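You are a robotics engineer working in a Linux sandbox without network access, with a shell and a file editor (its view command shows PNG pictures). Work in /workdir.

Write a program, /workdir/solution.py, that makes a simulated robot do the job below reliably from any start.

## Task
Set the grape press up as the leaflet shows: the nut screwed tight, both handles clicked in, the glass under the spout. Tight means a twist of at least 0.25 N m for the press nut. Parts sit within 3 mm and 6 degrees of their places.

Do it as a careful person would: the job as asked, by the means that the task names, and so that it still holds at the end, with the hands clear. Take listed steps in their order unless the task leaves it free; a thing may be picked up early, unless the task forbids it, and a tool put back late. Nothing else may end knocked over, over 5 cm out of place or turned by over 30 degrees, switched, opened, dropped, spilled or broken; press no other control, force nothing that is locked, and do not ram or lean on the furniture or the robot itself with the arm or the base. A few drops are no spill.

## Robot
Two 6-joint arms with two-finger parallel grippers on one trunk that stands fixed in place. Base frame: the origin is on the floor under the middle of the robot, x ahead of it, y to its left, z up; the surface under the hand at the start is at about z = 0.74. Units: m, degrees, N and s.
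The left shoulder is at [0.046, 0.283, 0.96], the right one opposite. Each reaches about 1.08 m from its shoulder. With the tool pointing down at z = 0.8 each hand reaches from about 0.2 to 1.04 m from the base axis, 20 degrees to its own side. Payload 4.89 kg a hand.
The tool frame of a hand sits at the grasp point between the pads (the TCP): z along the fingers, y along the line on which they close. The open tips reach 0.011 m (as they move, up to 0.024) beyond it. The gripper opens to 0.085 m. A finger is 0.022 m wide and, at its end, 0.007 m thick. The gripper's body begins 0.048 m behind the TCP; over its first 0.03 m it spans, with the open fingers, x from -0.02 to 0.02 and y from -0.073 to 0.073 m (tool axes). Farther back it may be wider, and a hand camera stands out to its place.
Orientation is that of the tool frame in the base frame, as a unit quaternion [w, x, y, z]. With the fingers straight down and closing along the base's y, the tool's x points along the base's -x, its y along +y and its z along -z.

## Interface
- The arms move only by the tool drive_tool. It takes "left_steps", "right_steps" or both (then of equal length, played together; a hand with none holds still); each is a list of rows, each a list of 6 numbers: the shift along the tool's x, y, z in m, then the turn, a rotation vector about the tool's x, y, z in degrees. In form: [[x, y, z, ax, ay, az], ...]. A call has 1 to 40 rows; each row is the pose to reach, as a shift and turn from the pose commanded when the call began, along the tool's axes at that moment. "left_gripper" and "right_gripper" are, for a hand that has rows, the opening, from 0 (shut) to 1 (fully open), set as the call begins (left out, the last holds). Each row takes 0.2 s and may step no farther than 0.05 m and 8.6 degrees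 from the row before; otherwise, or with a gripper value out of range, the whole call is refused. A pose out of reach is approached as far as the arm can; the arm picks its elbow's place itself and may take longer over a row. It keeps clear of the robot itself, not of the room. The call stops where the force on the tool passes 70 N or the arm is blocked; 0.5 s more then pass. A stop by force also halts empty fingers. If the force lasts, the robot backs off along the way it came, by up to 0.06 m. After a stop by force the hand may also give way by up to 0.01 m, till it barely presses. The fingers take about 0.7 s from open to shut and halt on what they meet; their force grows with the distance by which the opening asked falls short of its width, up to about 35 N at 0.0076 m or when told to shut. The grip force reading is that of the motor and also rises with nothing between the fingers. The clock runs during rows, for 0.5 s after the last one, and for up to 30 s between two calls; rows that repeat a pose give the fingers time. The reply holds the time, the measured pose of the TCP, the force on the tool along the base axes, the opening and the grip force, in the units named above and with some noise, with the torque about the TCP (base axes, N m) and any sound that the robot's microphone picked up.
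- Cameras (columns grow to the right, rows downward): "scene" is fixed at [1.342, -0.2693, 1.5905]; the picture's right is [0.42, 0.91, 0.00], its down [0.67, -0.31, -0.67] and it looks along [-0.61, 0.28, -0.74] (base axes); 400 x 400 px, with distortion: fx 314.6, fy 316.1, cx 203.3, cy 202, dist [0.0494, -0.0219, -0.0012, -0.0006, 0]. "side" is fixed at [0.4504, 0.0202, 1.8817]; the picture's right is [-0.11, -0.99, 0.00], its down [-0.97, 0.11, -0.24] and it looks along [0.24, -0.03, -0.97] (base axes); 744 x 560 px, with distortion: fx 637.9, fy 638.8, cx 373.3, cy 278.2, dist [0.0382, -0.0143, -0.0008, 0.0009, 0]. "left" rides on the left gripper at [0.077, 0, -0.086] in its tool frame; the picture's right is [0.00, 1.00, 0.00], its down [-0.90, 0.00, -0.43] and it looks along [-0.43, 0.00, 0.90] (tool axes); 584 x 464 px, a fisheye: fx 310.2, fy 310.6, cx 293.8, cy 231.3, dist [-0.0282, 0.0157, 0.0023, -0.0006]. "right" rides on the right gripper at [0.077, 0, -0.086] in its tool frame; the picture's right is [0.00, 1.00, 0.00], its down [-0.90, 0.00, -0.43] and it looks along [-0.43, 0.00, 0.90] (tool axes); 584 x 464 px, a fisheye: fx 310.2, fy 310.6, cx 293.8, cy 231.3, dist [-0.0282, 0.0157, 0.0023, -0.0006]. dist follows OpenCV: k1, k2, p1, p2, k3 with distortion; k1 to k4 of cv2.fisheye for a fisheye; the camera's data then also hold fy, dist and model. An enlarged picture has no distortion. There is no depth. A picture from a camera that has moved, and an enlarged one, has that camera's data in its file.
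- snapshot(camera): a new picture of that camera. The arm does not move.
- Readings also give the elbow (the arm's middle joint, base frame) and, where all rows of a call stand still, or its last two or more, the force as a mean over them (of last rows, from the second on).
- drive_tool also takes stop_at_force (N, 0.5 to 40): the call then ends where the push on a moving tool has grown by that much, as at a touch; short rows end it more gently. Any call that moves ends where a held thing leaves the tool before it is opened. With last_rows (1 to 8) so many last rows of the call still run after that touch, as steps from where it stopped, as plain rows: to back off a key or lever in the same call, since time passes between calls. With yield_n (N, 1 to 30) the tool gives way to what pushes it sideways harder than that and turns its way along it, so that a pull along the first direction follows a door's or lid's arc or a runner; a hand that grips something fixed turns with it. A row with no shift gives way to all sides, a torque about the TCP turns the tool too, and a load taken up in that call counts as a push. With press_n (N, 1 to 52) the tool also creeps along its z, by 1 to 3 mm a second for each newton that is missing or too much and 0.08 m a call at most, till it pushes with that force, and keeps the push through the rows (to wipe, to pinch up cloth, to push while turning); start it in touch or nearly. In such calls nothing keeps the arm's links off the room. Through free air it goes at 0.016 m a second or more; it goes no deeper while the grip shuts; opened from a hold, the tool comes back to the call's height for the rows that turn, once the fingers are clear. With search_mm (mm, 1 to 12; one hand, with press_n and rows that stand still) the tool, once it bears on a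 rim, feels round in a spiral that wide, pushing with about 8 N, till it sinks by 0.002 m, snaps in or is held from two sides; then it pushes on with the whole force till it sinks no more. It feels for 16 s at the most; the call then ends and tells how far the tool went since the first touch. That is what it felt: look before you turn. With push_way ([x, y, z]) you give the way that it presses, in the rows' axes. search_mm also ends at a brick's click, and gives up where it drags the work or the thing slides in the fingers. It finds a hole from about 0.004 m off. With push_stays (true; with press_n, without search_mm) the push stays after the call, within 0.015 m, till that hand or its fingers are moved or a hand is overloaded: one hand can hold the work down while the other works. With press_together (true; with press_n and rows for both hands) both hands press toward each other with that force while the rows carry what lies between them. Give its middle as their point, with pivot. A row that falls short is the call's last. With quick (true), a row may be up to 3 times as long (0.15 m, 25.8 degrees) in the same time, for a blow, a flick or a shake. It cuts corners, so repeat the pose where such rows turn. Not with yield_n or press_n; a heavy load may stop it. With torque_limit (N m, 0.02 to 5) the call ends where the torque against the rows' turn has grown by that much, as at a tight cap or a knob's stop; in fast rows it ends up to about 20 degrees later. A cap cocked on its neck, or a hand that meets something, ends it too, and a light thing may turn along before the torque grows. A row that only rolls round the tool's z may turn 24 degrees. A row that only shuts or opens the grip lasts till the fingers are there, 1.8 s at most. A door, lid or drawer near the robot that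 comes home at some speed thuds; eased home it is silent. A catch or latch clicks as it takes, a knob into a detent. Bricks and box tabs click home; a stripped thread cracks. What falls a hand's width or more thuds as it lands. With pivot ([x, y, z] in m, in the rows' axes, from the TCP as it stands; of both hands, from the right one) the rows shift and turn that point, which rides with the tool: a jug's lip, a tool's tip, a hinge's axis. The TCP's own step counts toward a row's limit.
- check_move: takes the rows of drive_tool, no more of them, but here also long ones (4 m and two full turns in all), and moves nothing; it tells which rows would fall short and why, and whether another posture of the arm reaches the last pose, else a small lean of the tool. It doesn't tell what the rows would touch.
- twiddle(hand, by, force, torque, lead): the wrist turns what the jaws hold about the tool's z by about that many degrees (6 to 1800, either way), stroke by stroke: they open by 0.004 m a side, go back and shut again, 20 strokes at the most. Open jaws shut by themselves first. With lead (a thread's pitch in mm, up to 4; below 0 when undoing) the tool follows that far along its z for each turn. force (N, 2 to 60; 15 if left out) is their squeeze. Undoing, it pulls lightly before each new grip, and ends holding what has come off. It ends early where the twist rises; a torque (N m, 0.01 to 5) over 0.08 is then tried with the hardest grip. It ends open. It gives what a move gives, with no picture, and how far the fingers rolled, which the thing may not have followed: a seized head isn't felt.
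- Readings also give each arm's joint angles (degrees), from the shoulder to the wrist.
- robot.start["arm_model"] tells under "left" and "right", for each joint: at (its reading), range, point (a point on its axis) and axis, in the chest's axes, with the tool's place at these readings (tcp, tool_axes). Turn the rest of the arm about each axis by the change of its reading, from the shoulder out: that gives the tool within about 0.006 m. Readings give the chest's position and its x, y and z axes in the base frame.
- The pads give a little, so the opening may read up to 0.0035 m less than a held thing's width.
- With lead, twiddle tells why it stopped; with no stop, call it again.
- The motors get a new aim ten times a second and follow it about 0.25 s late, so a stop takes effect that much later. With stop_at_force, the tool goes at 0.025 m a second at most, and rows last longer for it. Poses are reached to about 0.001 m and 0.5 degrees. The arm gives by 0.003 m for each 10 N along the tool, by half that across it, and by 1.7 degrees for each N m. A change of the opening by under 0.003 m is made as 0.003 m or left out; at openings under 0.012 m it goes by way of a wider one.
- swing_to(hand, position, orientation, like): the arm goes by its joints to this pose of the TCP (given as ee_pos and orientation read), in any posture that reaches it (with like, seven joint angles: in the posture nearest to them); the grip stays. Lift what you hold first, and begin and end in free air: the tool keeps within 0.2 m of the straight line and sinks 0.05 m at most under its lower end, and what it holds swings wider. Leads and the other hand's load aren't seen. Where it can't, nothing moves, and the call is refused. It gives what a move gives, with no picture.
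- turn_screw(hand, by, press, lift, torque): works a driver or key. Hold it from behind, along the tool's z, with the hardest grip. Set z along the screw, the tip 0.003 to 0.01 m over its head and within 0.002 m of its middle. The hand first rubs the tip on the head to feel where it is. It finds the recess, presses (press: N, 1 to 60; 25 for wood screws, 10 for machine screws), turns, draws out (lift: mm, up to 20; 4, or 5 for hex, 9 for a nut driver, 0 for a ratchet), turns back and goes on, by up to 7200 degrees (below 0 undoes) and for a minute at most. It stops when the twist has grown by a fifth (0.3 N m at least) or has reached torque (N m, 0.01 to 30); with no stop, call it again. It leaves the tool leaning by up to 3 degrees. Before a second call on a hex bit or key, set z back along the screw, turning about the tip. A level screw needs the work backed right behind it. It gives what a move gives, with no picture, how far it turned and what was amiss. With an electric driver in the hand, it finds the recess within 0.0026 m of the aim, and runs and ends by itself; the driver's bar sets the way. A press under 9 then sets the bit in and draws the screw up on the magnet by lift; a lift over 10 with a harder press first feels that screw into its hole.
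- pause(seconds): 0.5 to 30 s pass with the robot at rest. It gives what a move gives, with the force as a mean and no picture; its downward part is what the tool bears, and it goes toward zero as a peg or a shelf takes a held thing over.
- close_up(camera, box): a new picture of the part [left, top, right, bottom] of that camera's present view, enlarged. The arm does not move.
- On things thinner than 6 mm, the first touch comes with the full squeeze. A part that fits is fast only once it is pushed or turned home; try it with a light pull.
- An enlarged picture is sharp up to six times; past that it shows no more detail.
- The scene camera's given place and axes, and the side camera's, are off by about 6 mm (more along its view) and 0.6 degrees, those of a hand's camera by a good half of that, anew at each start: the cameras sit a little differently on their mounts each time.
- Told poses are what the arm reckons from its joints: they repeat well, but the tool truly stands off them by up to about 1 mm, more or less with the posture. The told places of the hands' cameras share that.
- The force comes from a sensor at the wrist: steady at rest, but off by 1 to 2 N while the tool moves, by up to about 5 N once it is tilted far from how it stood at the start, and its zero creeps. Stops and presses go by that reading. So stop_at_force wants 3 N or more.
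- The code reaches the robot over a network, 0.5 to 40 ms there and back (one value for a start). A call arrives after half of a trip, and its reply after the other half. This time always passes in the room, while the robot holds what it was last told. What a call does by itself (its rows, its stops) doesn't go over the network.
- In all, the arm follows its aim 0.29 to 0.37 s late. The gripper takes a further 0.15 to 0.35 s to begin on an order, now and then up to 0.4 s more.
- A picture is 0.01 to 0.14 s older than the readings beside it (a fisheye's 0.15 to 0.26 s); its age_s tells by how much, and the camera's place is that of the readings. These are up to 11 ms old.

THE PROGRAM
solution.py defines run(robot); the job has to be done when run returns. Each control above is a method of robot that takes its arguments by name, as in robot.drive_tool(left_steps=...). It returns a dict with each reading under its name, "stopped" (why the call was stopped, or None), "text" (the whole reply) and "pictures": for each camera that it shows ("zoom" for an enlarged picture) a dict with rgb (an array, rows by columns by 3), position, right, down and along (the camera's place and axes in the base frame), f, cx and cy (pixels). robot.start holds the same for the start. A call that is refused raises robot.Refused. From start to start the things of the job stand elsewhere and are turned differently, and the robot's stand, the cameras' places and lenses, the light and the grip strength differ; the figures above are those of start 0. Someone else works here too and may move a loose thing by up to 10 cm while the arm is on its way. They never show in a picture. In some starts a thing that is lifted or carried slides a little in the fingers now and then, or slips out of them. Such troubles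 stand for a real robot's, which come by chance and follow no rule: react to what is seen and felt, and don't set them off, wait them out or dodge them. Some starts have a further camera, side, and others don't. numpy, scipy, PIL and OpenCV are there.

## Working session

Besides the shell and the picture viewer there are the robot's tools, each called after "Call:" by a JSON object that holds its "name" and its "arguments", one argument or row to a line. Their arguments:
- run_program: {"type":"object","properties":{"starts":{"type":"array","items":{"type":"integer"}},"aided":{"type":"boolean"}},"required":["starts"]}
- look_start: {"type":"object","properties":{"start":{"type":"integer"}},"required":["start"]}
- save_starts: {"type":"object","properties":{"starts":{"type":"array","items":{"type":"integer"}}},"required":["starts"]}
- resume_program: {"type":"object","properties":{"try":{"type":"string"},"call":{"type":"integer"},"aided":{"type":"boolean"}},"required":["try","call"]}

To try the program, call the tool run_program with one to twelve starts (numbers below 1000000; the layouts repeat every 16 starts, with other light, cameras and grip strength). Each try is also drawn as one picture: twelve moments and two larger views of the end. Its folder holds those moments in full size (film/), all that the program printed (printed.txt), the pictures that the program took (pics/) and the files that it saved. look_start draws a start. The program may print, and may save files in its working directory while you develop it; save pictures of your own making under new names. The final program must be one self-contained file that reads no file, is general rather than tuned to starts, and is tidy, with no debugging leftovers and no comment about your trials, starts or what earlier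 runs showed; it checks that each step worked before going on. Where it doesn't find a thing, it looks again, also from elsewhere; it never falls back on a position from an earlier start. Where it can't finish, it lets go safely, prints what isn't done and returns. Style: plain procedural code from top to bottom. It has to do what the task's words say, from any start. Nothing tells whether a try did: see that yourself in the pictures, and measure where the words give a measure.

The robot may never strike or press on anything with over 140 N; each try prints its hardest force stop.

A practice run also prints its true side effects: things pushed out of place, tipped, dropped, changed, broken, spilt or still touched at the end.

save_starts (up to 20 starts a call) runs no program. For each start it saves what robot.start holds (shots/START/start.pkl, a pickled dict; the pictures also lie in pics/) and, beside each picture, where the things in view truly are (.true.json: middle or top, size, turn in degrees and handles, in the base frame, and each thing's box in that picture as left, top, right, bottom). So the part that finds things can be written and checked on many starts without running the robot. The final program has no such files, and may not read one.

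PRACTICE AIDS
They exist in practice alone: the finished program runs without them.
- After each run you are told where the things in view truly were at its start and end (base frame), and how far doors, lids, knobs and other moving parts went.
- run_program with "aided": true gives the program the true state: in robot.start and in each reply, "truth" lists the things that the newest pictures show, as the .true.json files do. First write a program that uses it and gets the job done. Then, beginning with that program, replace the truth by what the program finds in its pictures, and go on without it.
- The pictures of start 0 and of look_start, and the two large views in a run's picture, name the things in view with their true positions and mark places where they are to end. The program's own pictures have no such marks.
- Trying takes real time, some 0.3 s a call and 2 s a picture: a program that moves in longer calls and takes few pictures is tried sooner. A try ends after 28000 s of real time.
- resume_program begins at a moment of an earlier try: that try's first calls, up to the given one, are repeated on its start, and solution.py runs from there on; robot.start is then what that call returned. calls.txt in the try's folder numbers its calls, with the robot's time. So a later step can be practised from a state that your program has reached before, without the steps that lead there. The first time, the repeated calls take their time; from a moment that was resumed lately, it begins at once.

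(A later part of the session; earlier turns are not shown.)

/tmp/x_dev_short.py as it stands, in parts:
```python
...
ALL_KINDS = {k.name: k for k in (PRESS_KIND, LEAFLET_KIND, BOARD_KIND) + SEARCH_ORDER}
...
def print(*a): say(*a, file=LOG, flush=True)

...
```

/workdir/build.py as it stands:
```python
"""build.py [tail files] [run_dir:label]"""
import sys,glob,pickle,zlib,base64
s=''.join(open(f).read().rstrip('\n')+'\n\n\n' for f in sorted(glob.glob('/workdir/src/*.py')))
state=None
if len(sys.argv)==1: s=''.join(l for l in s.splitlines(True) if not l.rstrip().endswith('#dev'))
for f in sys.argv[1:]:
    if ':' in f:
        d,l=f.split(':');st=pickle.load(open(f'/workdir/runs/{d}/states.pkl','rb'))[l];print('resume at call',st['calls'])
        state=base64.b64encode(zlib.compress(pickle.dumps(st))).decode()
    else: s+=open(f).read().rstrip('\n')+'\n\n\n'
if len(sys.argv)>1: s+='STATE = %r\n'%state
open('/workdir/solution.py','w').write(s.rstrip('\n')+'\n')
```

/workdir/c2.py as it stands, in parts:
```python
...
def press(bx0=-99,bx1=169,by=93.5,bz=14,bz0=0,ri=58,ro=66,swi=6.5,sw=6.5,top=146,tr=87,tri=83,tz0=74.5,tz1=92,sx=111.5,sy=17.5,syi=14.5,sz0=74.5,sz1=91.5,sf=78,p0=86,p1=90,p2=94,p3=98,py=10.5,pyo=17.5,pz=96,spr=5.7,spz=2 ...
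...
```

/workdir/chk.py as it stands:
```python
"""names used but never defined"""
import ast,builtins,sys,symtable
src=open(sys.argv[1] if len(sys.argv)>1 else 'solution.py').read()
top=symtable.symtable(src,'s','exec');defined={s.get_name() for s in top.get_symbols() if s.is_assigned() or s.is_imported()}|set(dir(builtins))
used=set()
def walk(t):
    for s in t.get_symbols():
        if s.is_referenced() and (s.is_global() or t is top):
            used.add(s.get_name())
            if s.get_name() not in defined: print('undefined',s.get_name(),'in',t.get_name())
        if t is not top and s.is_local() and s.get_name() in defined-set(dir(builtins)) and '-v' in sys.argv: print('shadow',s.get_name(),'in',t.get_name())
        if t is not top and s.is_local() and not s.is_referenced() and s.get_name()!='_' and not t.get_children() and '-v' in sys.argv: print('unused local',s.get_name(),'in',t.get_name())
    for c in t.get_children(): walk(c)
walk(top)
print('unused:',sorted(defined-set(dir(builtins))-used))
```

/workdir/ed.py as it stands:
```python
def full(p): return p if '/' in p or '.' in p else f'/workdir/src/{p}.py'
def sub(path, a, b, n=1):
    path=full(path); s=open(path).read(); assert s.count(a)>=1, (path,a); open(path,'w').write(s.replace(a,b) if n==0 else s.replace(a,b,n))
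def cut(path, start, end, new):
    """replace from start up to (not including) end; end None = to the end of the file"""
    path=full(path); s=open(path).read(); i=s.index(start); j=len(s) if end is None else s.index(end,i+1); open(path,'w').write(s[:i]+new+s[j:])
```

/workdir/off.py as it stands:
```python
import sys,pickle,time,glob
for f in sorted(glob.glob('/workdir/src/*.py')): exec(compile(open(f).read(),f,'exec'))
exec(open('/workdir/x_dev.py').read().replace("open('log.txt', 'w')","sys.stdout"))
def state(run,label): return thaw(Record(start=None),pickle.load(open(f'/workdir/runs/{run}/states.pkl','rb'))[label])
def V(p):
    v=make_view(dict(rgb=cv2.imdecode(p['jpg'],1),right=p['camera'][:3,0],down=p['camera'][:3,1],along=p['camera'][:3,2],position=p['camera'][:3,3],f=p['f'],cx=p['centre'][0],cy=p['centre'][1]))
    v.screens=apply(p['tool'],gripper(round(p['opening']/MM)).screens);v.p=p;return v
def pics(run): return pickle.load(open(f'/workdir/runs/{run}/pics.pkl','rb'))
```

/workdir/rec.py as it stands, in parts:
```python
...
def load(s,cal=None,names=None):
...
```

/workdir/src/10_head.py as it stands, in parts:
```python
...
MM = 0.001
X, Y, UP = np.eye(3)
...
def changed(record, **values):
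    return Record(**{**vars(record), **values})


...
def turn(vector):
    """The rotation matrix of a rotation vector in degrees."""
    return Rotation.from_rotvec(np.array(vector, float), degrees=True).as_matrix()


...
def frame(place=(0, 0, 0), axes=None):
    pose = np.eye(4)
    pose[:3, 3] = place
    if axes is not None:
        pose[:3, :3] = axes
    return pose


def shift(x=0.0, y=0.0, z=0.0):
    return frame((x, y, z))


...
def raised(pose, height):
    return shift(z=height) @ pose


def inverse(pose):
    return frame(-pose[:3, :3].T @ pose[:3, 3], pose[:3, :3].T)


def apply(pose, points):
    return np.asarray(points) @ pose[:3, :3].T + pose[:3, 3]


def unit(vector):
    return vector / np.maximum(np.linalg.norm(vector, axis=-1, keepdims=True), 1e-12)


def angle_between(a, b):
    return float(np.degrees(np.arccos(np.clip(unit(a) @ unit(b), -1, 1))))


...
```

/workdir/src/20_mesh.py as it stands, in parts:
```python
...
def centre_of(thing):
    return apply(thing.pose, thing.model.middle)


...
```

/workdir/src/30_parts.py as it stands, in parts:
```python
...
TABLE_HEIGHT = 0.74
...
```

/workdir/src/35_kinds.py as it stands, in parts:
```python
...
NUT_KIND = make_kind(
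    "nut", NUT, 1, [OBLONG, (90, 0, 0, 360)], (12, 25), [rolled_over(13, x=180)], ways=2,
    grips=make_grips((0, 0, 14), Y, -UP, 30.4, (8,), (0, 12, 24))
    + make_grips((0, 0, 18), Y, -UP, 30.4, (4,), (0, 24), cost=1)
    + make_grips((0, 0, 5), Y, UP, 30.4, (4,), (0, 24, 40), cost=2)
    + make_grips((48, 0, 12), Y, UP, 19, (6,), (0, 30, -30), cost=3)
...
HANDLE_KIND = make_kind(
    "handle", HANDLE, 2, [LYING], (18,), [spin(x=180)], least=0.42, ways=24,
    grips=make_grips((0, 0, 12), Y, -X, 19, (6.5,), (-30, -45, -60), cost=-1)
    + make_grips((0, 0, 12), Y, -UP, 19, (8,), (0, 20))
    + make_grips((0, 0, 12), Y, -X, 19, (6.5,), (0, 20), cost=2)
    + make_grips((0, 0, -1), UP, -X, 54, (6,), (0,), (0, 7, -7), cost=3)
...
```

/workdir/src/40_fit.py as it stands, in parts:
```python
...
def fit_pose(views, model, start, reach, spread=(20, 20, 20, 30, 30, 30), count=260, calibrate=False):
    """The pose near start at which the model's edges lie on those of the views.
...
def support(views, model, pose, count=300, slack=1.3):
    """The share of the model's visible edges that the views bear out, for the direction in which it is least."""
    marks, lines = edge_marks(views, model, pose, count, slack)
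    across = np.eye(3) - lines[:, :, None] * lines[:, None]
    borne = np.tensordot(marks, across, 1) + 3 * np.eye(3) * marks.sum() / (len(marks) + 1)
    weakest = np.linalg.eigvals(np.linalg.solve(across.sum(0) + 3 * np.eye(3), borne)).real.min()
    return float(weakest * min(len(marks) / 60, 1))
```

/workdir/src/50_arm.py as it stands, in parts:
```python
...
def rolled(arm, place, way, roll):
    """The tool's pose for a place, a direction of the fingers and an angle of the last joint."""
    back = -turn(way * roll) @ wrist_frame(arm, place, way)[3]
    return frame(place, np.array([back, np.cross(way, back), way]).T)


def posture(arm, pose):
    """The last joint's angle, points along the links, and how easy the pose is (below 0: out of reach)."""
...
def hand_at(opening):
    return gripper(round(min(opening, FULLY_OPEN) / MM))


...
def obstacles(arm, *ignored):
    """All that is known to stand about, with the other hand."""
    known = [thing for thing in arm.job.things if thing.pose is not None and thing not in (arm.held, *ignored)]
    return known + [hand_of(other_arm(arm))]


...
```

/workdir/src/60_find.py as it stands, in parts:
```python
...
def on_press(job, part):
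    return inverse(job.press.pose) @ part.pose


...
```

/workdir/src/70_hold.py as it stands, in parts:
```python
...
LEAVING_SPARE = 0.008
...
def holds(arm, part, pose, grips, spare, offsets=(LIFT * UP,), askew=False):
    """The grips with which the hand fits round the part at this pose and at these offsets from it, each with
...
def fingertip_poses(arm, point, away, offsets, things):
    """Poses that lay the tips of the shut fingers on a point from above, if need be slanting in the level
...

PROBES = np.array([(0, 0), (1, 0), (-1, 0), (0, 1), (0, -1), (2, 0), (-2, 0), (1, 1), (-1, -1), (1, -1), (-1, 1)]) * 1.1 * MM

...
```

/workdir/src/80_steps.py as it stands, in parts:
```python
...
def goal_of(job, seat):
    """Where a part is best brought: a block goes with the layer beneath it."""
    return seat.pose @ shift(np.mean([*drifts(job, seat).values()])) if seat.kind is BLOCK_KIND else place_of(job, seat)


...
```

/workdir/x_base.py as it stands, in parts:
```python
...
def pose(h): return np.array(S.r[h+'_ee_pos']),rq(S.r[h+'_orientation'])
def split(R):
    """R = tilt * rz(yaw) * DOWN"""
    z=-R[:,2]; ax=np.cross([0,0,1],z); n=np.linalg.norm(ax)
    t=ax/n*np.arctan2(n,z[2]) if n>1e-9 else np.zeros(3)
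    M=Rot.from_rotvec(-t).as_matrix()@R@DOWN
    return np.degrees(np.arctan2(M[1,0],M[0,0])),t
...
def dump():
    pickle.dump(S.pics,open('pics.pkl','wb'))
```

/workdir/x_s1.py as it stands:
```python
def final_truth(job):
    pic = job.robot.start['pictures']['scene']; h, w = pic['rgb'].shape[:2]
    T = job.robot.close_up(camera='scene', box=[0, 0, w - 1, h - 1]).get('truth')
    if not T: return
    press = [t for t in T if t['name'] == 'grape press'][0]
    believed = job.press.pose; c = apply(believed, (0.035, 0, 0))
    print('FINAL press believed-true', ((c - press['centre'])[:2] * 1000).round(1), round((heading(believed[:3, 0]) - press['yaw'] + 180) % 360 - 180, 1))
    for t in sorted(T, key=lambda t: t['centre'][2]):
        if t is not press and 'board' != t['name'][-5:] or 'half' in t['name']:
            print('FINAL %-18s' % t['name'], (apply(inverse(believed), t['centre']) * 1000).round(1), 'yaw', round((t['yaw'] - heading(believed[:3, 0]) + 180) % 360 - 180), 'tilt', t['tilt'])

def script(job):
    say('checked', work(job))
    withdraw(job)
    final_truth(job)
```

View /workdir/v/a.png

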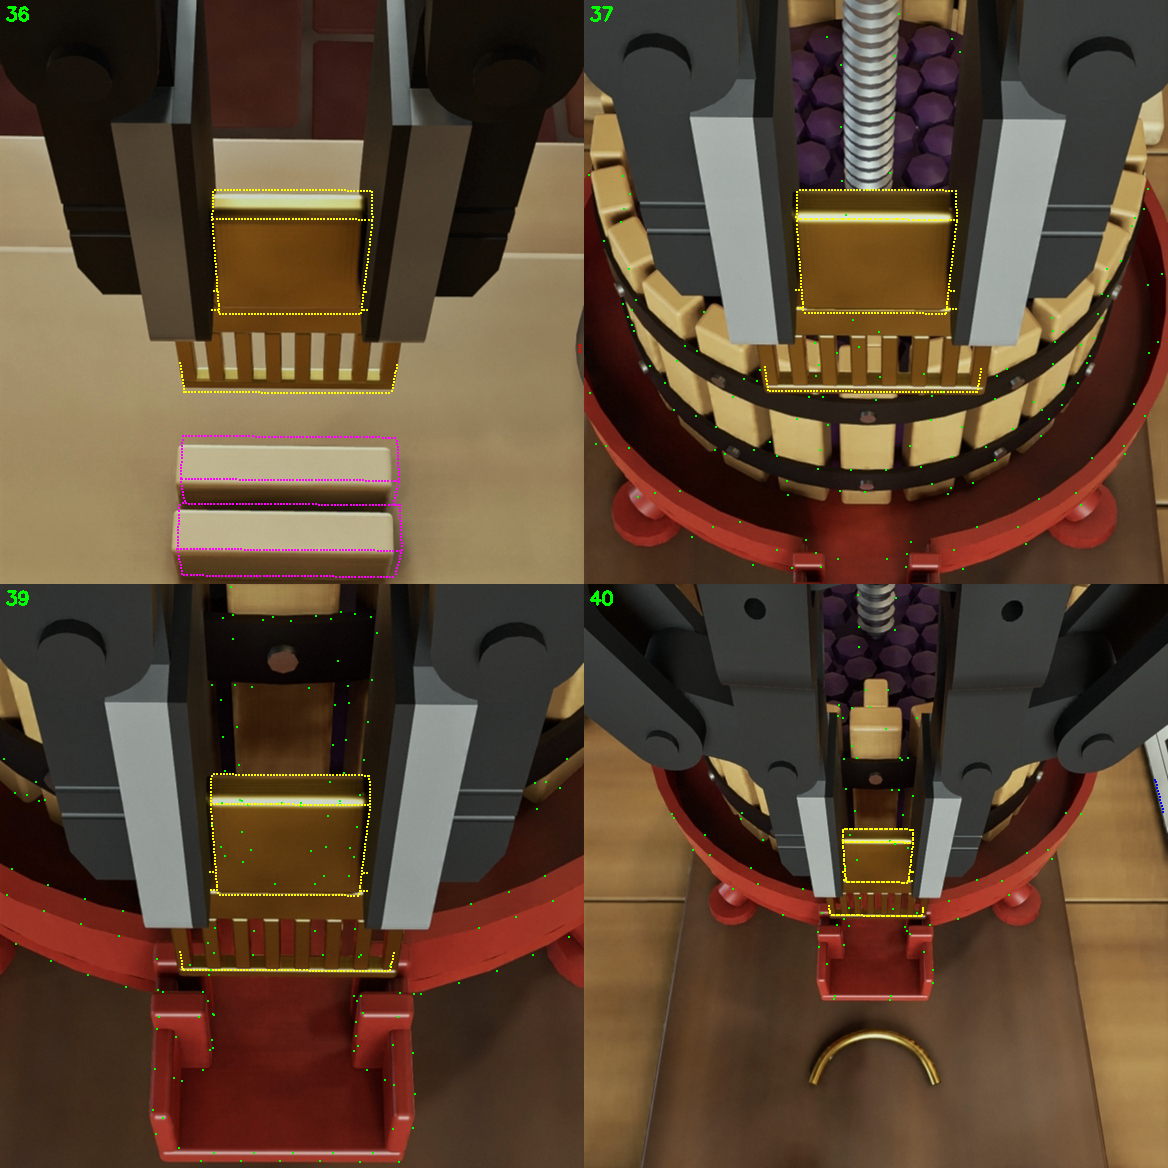

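```bash
cd /workdir && cat > /tmp/g2.py <<'EOF'
import glob,re,numpy as np,pickle
np.set_printoptions(suppress=True,linewidth=200,precision=1)
for f in sorted(glob.glob('/workdir/runs/0[23][0-9]_*/log.txt')):
    r=f.split('/')[-2]
    if r[:3] not in('026','027','028','030','032','033'): continue
    L=open(f).read().split('\n');P=None
    T=[(i,int(m.group(1)),np.array(m.group(2).split(),float),m.group(3)) for i,l in enumerate(L) if (m:=re.search(r'pic (\d+).*TRUE held off \(tool axes\) \[(.*?)\] (.*)',l))]
    for k,(i,n,e,t) in enumerate(T):
        if L[i+1].startswith('in hand') and ('SLID' in L[i+1] or np.linalg.norm(e)>3):
            nx=T[k+1] if k+1<len(T) and T[k+1][1]==n+1 else None
            if np.linalg.norm(e)<2.5 and (nx is None or np.linalg.norm(nx[2])<2.5): continue
            if P is None: P=[(p['held'],p['tool']) for p in pickle.load(open(f.replace('log.txt','pics.pkl'),'rb'))]
            print(r[:3],r[9:],n,P[n][0][:7],'g',-P[n][1][2,:3],'err',e,'->',nx and nx[2],'SLID' if 'SLID' in L[i+1] else '',re.findall(r'\] (0\.\d+)',L[i+1]))
EOF
python /tmp/g2.py
```

```text
026 100 41 grate g [-0.  0.  1.] err [0.1 0.1 3.7] -> [-0.3  0.1  3.6]  ['0.71']
026 100 43 grate g [-0.  0.  1.] err [0.  0.6 3.4] -> [-0.2  0.6  3.1]  ['0.64']
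026 100 181 glass g [ 0.4 -0.1  0.9] err [15.8 -2.8 14. ] -> None  ['0.09', '0.16', '0.21']
026 101 39 grate g [-0. -0.  1.] err [-0.7 -0.3  3.3] -> [-1.2 -0.1  3.2]  ['0.62']
026 101 114 thrust  g [-0.  0.  1.] err [ 1.7 -0.2  4.5] -> [ 0.5 -0.1 -0.2] SLID ['0.11', '0.63']
026 102 118 nut g [0.2 0.1 1. ] err [ 0.9 -0.2  4. ] -> [ 0.5 -0.3  1.3] SLID ['0.46', '0.74']
026 103 39 grate g [-0.  0.  1.] err [0.8 0.4 3.2] -> [-0.2  0.4  2.6]  ['0.76']
026 106 92 notched g [-0.  0.  1.] err [-77.6   0.4  -0.1] -> None  ['0.14', '0.23', '0.2']
026 107 154 thrust  g [0. 0. 1.] err [-0.3 -0.3  3. ] -> [-0.7 -0.3  2.5]  ['0.43', '0.59', '0.59']
026 109 99 notched g [ 0. -0.  1.] err [-0.4  0.4  5.5] -> [-0.3 -0.1  5.3]  ['0.67']
026 109 101 notched g [ 0. -0.  1.] err [-0.  -0.6  4.9] -> [-0.1 -0.6  4.8]  ['0.66']
026 111 47 half ro g [-0.2 -0.   1. ] err [-0.8  0.   3.2] -> [ 0.9 -0.3  0.6] SLID ['0.57', '0.88']
027 116 63 grate g [0.2 0.  1. ] err [ 1.2 -0.   3.8] -> [ 0.6 -0.   3.7]  ['0.47', '0.64', '0.63']
027 117 59 half ro g [0.3 0.  1. ] err [ 1.1 -0.1  2.9] -> [ 0.9 -0.1  2.6]  ['0.79']
027 117 79 notched g [ 0. -0.  1.] err [-0.   1.3  2.9] -> [-0.2  1.4  2.7]  ['0.82']
027 119 36 grate g [-0. -0.  1.] err [0.5 0.1 3.6] -> [0.  0.6 2.7]  ['0.53', '0.73', '0.73']
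027 119 39 grate g [-0.  0.  1.] err [-0.8  0.6  3.2] -> [-1.   0.6  3. ]  ['0.68']
027 119 162 handle g [ 0.9 -0.   0.5] err [-1.6  0.5  2.7] -> [-1.7  0.1  2.5]  ['0.58', '0.8', '0.8']
027 119 164 handle g [ 0.9 -0.   0.5] err [-2.5  0.4  2.5] -> [-2.5  0.3  2.7]  ['0.66']
027 119 166 handle g [ 0.9 -0.   0.5] err [-1.9 -0.3  2.9] -> [-2.  -0.3  2.9]  ['0.62']
027 119 168 handle g [ 0.9 -0.   0.5] err [-2.1 -0.5  2.5] -> [-2.1 -0.5  2.4]  ['0.6', '0.84', '0.84']
027 119 170 handle g [ 0.9 -0.   0.5] err [-1.5 -0.3  3. ] -> [-1.9  0.5  2.3]  ['0.57', '0.84', '0.84']
027 119 171 handle g [-0.5  0.   0.9] err [-1.9  0.5  2.3] -> None  ['0.64']
027 120 158 nut g [ 0.2 -0.   1. ] err [1.  0.2 4.3] -> [-0.2  0.1  0.9] SLID ['0.46', '0.76']
027 121 37 grate g [ 0. -0.  1.] err [-0.6 -0.   5.7] -> [-0.2 -0.  -0.5] SLID ['0.27', '0.64']
028 131 127 notched g [0. 0. 1.] err [ 0.9 -1.2  3.2] -> [ 0.9 -1.2  3.3]  ['0.67']
028 131 129 notched g [-0.  0.  1.] err [ 0.7 -1.1  3.6] -> [ 0.8 -1.1  3.5]  ['0.63']
028 131 131 notched g [-0.  0.  1.] err [ 1.5 -1.1  3.1] -> [ 1.6 -1.1  3.2]  ['0.59', '0.73', '0.6']
028 131 133 notched g [-0.  0.  1.] err [ 1.4 -0.6  2.7] -> [ 1.5 -0.6  2.6]  ['0.6']
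028 131 135 notched g [-0.  0.  1.] err [ 1.1 -0.6  2.9] -> [-0.2 -0.   3.8]  ['0.61']
028 131 136 notched g [-0.  0.  1.] err [-0.2 -0.   3.8] -> None  ['0.66']
028 156 161 handle g [ 0.9 -0.   0.5] err [-1.6 -0.7  2.8] -> [-1.5 -0.6  2.6]  ['0.61']
030 141 67 notched g [ 0. -0.  1.] err [0.1 0.  2.6] -> [ 0.9  0.3 -1.1] SLID ['0.68', '0.91']
030 141 94 notched g [-0. -0.  1.] err [0.5 0.4 3.3] -> [0.7 0.1 3.5]  ['0.62']
030 141 96 notched g [-0. -0.  1.] err [ 0.6 -0.1  4.1] -> [0.6 0.  4. ]  ['0.65', '0.75']
030 141 116 thrust  g [0. 0. 1.] err [1.1 0.2 6.4] -> [0.7 0.2 0.5] SLID ['0.18', '0.62']
030 142 39 grate g [-0.  0.  1.] err [0.5 0.  5. ] -> [-0.7  0.1  4.4]  ['0.64', '0.72']
030 142 141 notched g [-0.3 -0.   1. ] err [-5.2  0.2 11.4] -> [-8.  -0.6  9.7] SLID ['0.55', '0.66']
030 142 142 notched g [-0.4 -0.   0.9] err [-8.  -0.6  9.7] -> [-1.8 -0.3  3.4] SLID ['0.48', '0.72']
030 143 166 glass g [-0. -0.  1.] err [0.7 0.4 0.9] -> [ 3.1  0.3 -1.5] SLID ['0.52', '0.63']
030 143 168 glass g [-0.  0.  1.] err [ 2.9  0.6 -1.5] -> [ 2.8  0.6 -1.4]  ['0.59']
030 150 36 grate g [-0. -0.  1.] err [ 1.7 -0.1  1.2] -> [ 2.3 -0.7 -0.7] SLID ['0.64', '0.81']
030 150 69 notched g [0.3 0.  1. ] err [ 0.4 -0.9  5.3] -> [ 0.4 -1.1  5.3]  ['0.57']
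030 150 71 notched g [0.3 0.  1. ] err [ 0.7 -1.1  5.3] -> [ 1.3 -1.  -1.8] SLID ['0.55', '0.89']
030 150 118 nut g [0.2 0.1 1. ] err [-1.4 -1.3  4.8] -> [ 1.  -0.6  0.3] SLID ['0.43', '0.73']
033 133 36 grate g [-0. -0.  1.] err [-0.9  0.6  0. ] -> [ 2.8 -0.9 -4.3] SLID ['0.46', '0.7']
033 133 37 grate g [-0. -0.  1.] err [ 2.8 -0.9 -4.3] -> [ 3.  -0.8 -4. ]  ['0.73']
033 133 39 grate g [-0. -0.  1.] err [ 3.7 -1.3 -3.6] -> [ 3.7 -1.3 -3.6]  ['0.75']
```

```bash
cd /workdir && cat > ih_data.py <<'EOF'
"""collects in-hand looks with truth, grouped by hold -> ih.pkl"""
import glob,re,numpy as np,pickle
H=[]
for f in sorted(glob.glob('/workdir/runs/0[23][0-9]_*/log.txt')):
    r=f.split('/')[-2]
    if r[:3] not in('026','027','028','030','032','033'): continue
    L=open(f).read().split('\n');P=pickle.load(open(f.replace('log.txt','pics.pkl'),'rb'));cur=None
    for i,l in enumerate(L):
        if l.startswith('grip '): cur=[];H.append(cur)
        m=re.search(r'pic (\d+).*TRUE held off \(tool axes\) \[(.*?)\] tilt (\S+)',l)
        if m and L[i+1].startswith('in hand') and cur is not None:
            p=P[int(m.group(1))];e=np.array(m.group(2).split(),float)
            cur.append(dict(run=r,n=int(m.group(1)),err=e,tilt=m.group(3),**{k:p[k] for k in('jpg','camera','f','centre','tool','opening','held','grasp')}))
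H=[h for h in H if h and max(np.linalg.norm(p['err']) for p in h)<18]
pickle.dump(H,open('ih.pkl','wb'));print(len(H),sum(map(len,H)))
EOF
python ih_data.py && cat > ih_test.py <<'EOF'
import os
os.environ['OMP_NUM_THREADS']=os.environ['OPENBLAS_NUM_THREADS']='1'
exec(open('/workdir/off.py').read())
cv2.setNumThreads(1)
import multiprocessing as mp
H=pickle.load(open('ih.pkl','rb'))
def A(own,kind,start,down):
    best,borne=start,0
    for span in (0.3,4,10):
        grasp=fit_pose(own,kind.model,start,max(span,1.5)*MM,(span,0.3,span,0.3,2*span,1));better=support(own,kind.model,grasp,slack=2.5)
        if better>max((1+span/24)*borne,0.65*kind.least): best,borne=grasp,better
    return best,borne
exec(open('ih_var.py').read())
def one(h):
    kind=ALL_KINDS[h[0]['held']];out=[]
    views=[]
    for p in h:
        v=V(p);views.append([changed(v,camera=inverse(p['tool'])@p['camera'],screens=hand_at(p['opening']).screens)])
    for name in NAMES:
        g=h[0]['grasp'];row=[]
        for p,own in zip(h,views):
            true=apply(p['grasp'],kind.model.middle)*1000+p['err']
            g,b=globals()[name](own,kind,g,-p['tool'][2,:3])
            row.append(np.r_[true-apply(g,kind.model.middle)*1000,b,angle_between((p['tool']@g)[:3,2],UP)-float(p['tilt'])])
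        out.append(np.array(row))
    return out
NAMES=sys.argv[1].split(',');step=int(sys.argv[2])
sel=[h for k,h in enumerate(H) if k%step==0 or max(np.linalg.norm(p['err']) for p in h)>2.8]
t=time.time()
with mp.Pool(2) as pool: R=pool.map(one,sel,4)
print(len(sel),'holds',round(time.time()-t),'s')
for j,name in enumerate(NAMES):
    E=np.array([r[j][-1] for r in R]);lev=np.array([np.linalg.norm((h[-1]['tool'][:3,:3]@r[j][-1][:3])[:2]) for h,r in zip(sel,R)]);n=np.linalg.norm(E[:,:3],axis=1)
    print(name,'last look: mean %.2f >2.5: %d >3.5: %d | level mean %.2f >1.5: %d >2.2: %d'%(n.mean(),(n>2.5).sum(),(n>3.5).sum(),lev.mean(),(lev>1.5).sum(),(lev>2.2).sum()),'unseen',sum((r[j][:,3]==0).sum() for r in R))
if len(sys.argv)>3:
  for h,r in zip(sel,R):
    if max(np.linalg.norm(x[-1][:3]) for x in r)>float(sys.argv[3]): print(h[0]['run'][:3],h[0]['run'][9:],h[0]['n'],h[0]['held'][:6],' | '.join('%s %.2f'%(x[-1][[0,1,2,4]].round(1),x[-1][3]) for x in r))
EOF
cat > ih_var.py <<'EOF'
def make(drops,tight,fine,wide_fine,spans=(4,10),wob=2):
    def f(own,kind,start,down):
        down=unit(down*(1,0,1));best,borne,top=start,0,0
        tries=[(0,(0.3,0.3,0.3,0.3,0.6,1),1.5,1)]+[(d,(tight,0.3,tight,0.3,wob,1),1.5,fine) for d in drops]+[(0,(s,0.3,s,0.3,2*s,1),s,wide_fine+s/40) for s in spans]
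        for d,spread,reach,k in tries:
            grasp=fit_pose(own,kind.model,shift(*down*d*MM)@start,reach*MM,spread);better=support(own,kind.model,grasp,slack=2.5)
            if better>0.65*kind.least and better/k>top: best,borne,top=grasp,better,better/k
        return best,borne
    return f
B=make((2,4,6,8),0.4,1.1,1.4)
C=make((2,4,6,8),0.4,1.05,1.6)
EOF
python ih_test.py A,B,C 6 3
```

```text
637 1873
130 holds 69 s
A last look: mean 1.17 >2.5: 11 >3.5: 3 | level mean 0.76 >1.5: 9 >2.2: 2 unseen 2
B last look: mean 1.13 >2.5: 10 >3.5: 2 | level mean 0.74 >1.5: 7 >2.2: 2 unseen 2
C last look: mean 1.12 >2.5: 8 >3.5: 1 | level mean 0.76 >1.5: 10 >2.2: 2 unseen 2
026 100 40 grate [0.  0.7 3.1 1.2] 0.64 | [-0.2  0.6  3.1  0.4] 0.64 | [-0.2  0.6  3.1  0.4] 0.64
026 101 36 grate [-1.1 -0.1  3.2  0.1] 0.61 | [-1.1 -0.1  3.2  0.1] 0.61 | [-0.2 -0.3  1.3 -1.1] 0.66
027 116 88 grate [ 1.   0.4 -0.3 -0.5] 0.67 | [ 2.1  0.9 -2.  -2.8] 0.70 | [ 2.1  0.9 -2.  -2.8] 0.70
030 141 93 notche [ 0.6  0.   3.9 -4.7] 0.65 | [ 0.5  0.1 -0.2 -0.8] 0.88 | [ 0.5  0.1 -0.2 -0.8] 0.88
030 142 36 grate [-0.7  0.1  4.4 -1.4] 0.64 | [-0.7  0.1  4.4 -1.4] 0.64 | [ 0.8  0.   1.2 -1.1] 0.70
030 142 141 notche [-0.7 -0.6  1.6 -8.8] 0.80 | [-1.6 -1.   4.2 -1.1] 0.65 | [-1.6 -1.   4.2 -1.1] 0.65
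030 143 165 glass [ 2.9  0.6 -1.4 -2. ] 0.58 | [ 0.6  0.7  0.5 -0.2] 0.54 | [ 0.6  0.7  0.5 -0.2] 0.54
033 133 36 grate [ 3.7 -1.3 -3.5 -0.6] 0.74 | [ 2.1 -1.5 -0.5 -0.2] 0.71 | [ 2.1 -1.5 -0.5 -0.2] 0.71
```

```bash
cd /workdir && cat >> ih_var.py <<'EOF'
D=make((3,6),0.5,1.05,1.5,spans=(7,))
EOF
python ih_test.py A,C,D 1 2.9
```

```text
637 holds 268 s
A last look: mean 0.97 >2.5: 14 >3.5: 3 | level mean 0.67 >1.5: 19 >2.2: 2 unseen 13
C last look: mean 0.99 >2.5: 9 >3.5: 2 | level mean 0.69 >1.5: 26 >2.2: 3 unseen 13
D last look: mean 1.03 >2.5: 21 >3.5: 1 | level mean 0.70 >1.5: 35 >2.2: 4 unseen 13
026 100 40 grate [0.  0.7 3.1 1.2] 0.64 | [-0.2  0.6  3.1  0.4] 0.64 | [-0.2  0.6  3.1  0.4] 0.64
026 101 36 grate [-1.1 -0.1  3.2  0.1] 0.61 | [-0.2 -0.3  1.3 -1.1] 0.66 | [ 0.3 -0.3  0.6 -1.3] 0.67
026 102 98 notche [ 1.1 -0.5  0.4  0.4] 0.81 | [ 2.8 -0.8 -2.4  2.1] 0.78 | [ 2.4 -0.7 -1.9  1.8] 0.77
026 105 76 notche [ 0.  -0.7 -0.2 -0.9] 0.81 | [-0.4 -0.6 -1.8  2.1] 0.88 | [-0.1 -0.7 -3.2  4.1] 0.86
027 116 88 grate [ 1.   0.4 -0.3 -0.5] 0.67 | [ 2.1  0.9 -2.  -2.8] 0.70 | [ 2.   0.9 -2.  -2.8] 0.70
027 122 62 grate [ 0.3 -0.7 -0.3 -2.4] 0.80 | [ 0.8 -0.7 -1.1 -2.1] 0.79 | [ 2.  -0.5 -2.5 -0.8] 0.74
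028 125 98 notche [ 1.4 -0.5 -2.2  1.1] 0.83 | [ 1.2 -0.5 -2.1  1. ] 0.84 | [ 1.6 -0.5 -2.5  1.3] 0.83
028 130 36 grate [ 0.9 -0.5  0.9  2.5] 0.76 | [ 1.5 -0.7 -1.5 -0.8] 0.63 | [ 2.5 -0.7 -1.9  0.9] 0.76
028 131 176 notche [-0.7 -0.6 -0.4  0.1] 0.90 | [-0.6 -0.6 -0.9 -0.4] 0.89 | [-0.2 -0.6 -5.3 -0.2] 0.56
030 141 93 notche [ 0.6  0.   3.9 -4.7] 0.65 | [ 0.5  0.1 -0.2 -0.8] 0.88 | [ 0.1  0.2  0.2 -0.6] 0.87
030 142 36 grate [-0.7  0.1  4.4 -1.4] 0.64 | [ 0.8  0.   1.2 -1.1] 0.70 | [ 0.4  0.   1.7 -0.9] 0.69
030 142 141 notche [-0.7 -0.6  1.6 -8.8] 0.80 | [-1.6 -1.   4.2 -1.1] 0.65 | [ 2.1 -0.7 -1.6 -5.2] 0.87
030 143 165 glass [ 2.9  0.6 -1.4 -2. ] 0.58 | [ 0.6  0.7  0.5 -0.2] 0.54 | [ 1.8  0.5 -0.7 -1.1] 0.58
030 145 76 notche [-1.  -0.9 -0.4 -0.6] 0.79 | [-1.  -0.9 -0.4 -0.6] 0.79 | [-0.9 -0.8 -3.2  1.7] 0.68
030 152 79 notche [ 1.5  0.5 -2.6  0.2] 0.73 | [ 0.5  0.6 -1.7  0.4] 0.82 | [ 1.1  0.5 -2.3  0.1] 0.78
033 133 36 grate [ 3.7 -1.3 -3.5 -0.6] 0.74 | [ 2.1 -1.5 -0.5 -0.2] 0.71 | [ 2.  -1.6 -1.1 -0.3] 0.75
```

```bash
cd /workdir && python - <<'EOF'
import sys
sys.path.insert(0,'/workdir')
from ed import *
sub('70_hold','''PROBES = np.array([(0, 0), (1, 0), (-1, 0), (0, 1), (0, -1), (2, 0), (-2, 0), (1, 1), (-1, -1), (1, -1), (-1, 1)]) * 1.1 * MM''',
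'''PROBES = 1.1 * MM * np.array([(0, 0), (1, 0), (-1, 0), (0, 1), (0, -1), (2, 0), (-2, 0), (1, 1), (-1, -1), (1, -1), (-1, 1),
                              (3, 0), (-3, 0)])''')
EOF
cat > /tmp/g3.py <<'EOF'
import glob,re,numpy as np
n=0
for f in sorted(glob.glob('/workdir/runs/0*/log.txt')):
    r=f.split('/')[-2]
    P=[np.array(m.group(1).split()+[m.group(2)],float) for l in open(f) if (m:=re.match(r'found press \[(.*?)\] yaw (\S+)',l))]
    if P:
        n+=1;d=P[-1]-P[0]
        if np.linalg.norm(d[:2])>12: print(r,'layout',int(r[9:])%16,P[0].round(),d.round())
print(n)
EOF
python /tmp/g3.py
```

```text
023_start34 layout 2 [613.  53. 739.  -1.] [88. 19.  2. -0.]
023_start41 layout 9 [678. -13. 740. -90.] [-66. -11.  -1.  -1.]
023_start47 layout 15 [623. -21. 741. -90.] [ 8. 11. -2.  0.]
028_start156 layout 12 [ 700. -121.  740.    0.] [12.  4. -0.  0.]
030_start149 layout 5 [758. -15. 739. -90.] [  7. -11.   0.   0.]
030_start152 layout 8 [633.  68. 739.  -9.] [72. -8.  0.  1.]
032_start163 layout 3 [628. 132. 739. -90.] [-32. -10.  -0.   1.]
99
```

```bash
cd /workdir && cat > fm.py <<'EOF'
"""feasibility of each seat against the press's place"""
exec(open('/workdir/off.py').read())
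job=state('030_start144','open0')
for arm in job.arms: arm.aim=rolled(arm, np.array([0.45, 0.52 * arm.side, TABLE_HEIGHT + 0.33]), -UP, 0)
job.leaflet.pose=None
seats={p:p.seat for p in job.parts};rel={p:on_press(job,p) for p in job.parts}
def test(x,y,yaw):
    job.press.pose=frame((x,y,TABLE_HEIGHT),turn((0,0,yaw)));out=''
    for p in job.parts: p.pose=None;p.seat=None
    for seat in job.seats:
        part=next(p for p in job.parts if seats[p] is seat)
        goal=job.press.pose@goal_of(job,seat);off=seat.way@job.press.pose[:3,:3].T
        ok=[a for a in job.arms if holds(a,part,goal,part.kind.grips,LEAVING_SPARE,off)]
        out+=str(len(ok))
        part.pose=job.press.pose@rel[part];part.seat=seat
        if seat.kind is NUT_KIND:
            a=min(job.arms,key=lambda arm:np.linalg.norm(centre_of(part)-arm.base));g=NUT_KIND.grips[0]
            place=(raised(part.pose,0.04)@g.pose)[:3,3]
            out+='(%.1f)'%posture(a,rolled(a,place,-UP,0)).ease
        if seat.kind is HANDLE_KIND:
            a=min(job.arms,key=lambda arm:np.linalg.norm(centre_of(part)-arm.base))
            top=apply(part.pose,(0,0,0.026))
            out+='c' if fingertip_poses(a,top,(top-a.base)*(1,1,0),[0.03*UP],obstacles(a,part)) else 'X'
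    return out
for yaw,y,xs in ((0,-0.12,(0.70,0.73,0.76,0.8)),(0,0.05,(0.45,0.5,0.7,0.73)),(-90,0.03,(0.78,0.81,0.84,0.87)),(-90,0.13,(0.53,0.8,0.83)),(180,-0.05,(0.6,0.8,0.83))):
    for x in xs: print(yaw,y,x,test(x,y,yaw),flush=True)
EOF
python fm.py
```

```text
Traceback (most recent call last):
  File "/workdir/fm.py", line 26, in <module>
    for x in xs: print(yaw,y,x,test(x,y,yaw),flush=True)
                 ~~~~~^^^^^^^^^^^^^^^^^^^^^^^^^^^^^^^^^^
TypeError: print() got an unexpected keyword argument 'flush'
```

```bash
cd /workdir && sed -i 's/,flush=True)/)/' fm.py && python fm.py
```

```text
0 -0.12 0.7 122222222(1.0)2c2c1
0 -0.12 0.73 122222222(1.0)2c2c1
0 -0.12 0.76 122222222(1.0)2c2c0
0 -0.12 0.8 022222222(0.9)2c2c0
0 0.05 0.45 222222222(1.0)2c2c2
0 0.05 0.5 222222222(1.0)2c2c2
0 0.05 0.7 222222222(1.0)2c2c1
0 0.05 0.73 122222222(1.0)2c2c1
-90 0.03 0.78 222222222(0.6)2c2c2
-90 0.03 0.81 122222222(0.2)2c2c2
-90 0.03 0.84 122222222(-0.2)2c2c2
-90 0.03 0.87 122222222(-0.6)2c2c1
-90 0.13 0.53 222222222(1.0)2c2c2
-90 0.13 0.8 222222222(1.0)2c2c2
-90 0.13 0.83 222222222(0.6)2c2c2
180 -0.05 0.6 222222222(1.0)2c2c2
180 -0.05 0.8 222222222(0.5)2c2c2
180 -0.05 0.83 222222222(0.1)2c2c2
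```

```bash
cd /workdir && python build.py x_dev.py x_s1.py && python chk.py
```

```text
unused: ['ALL_KINDS', 'run']
```

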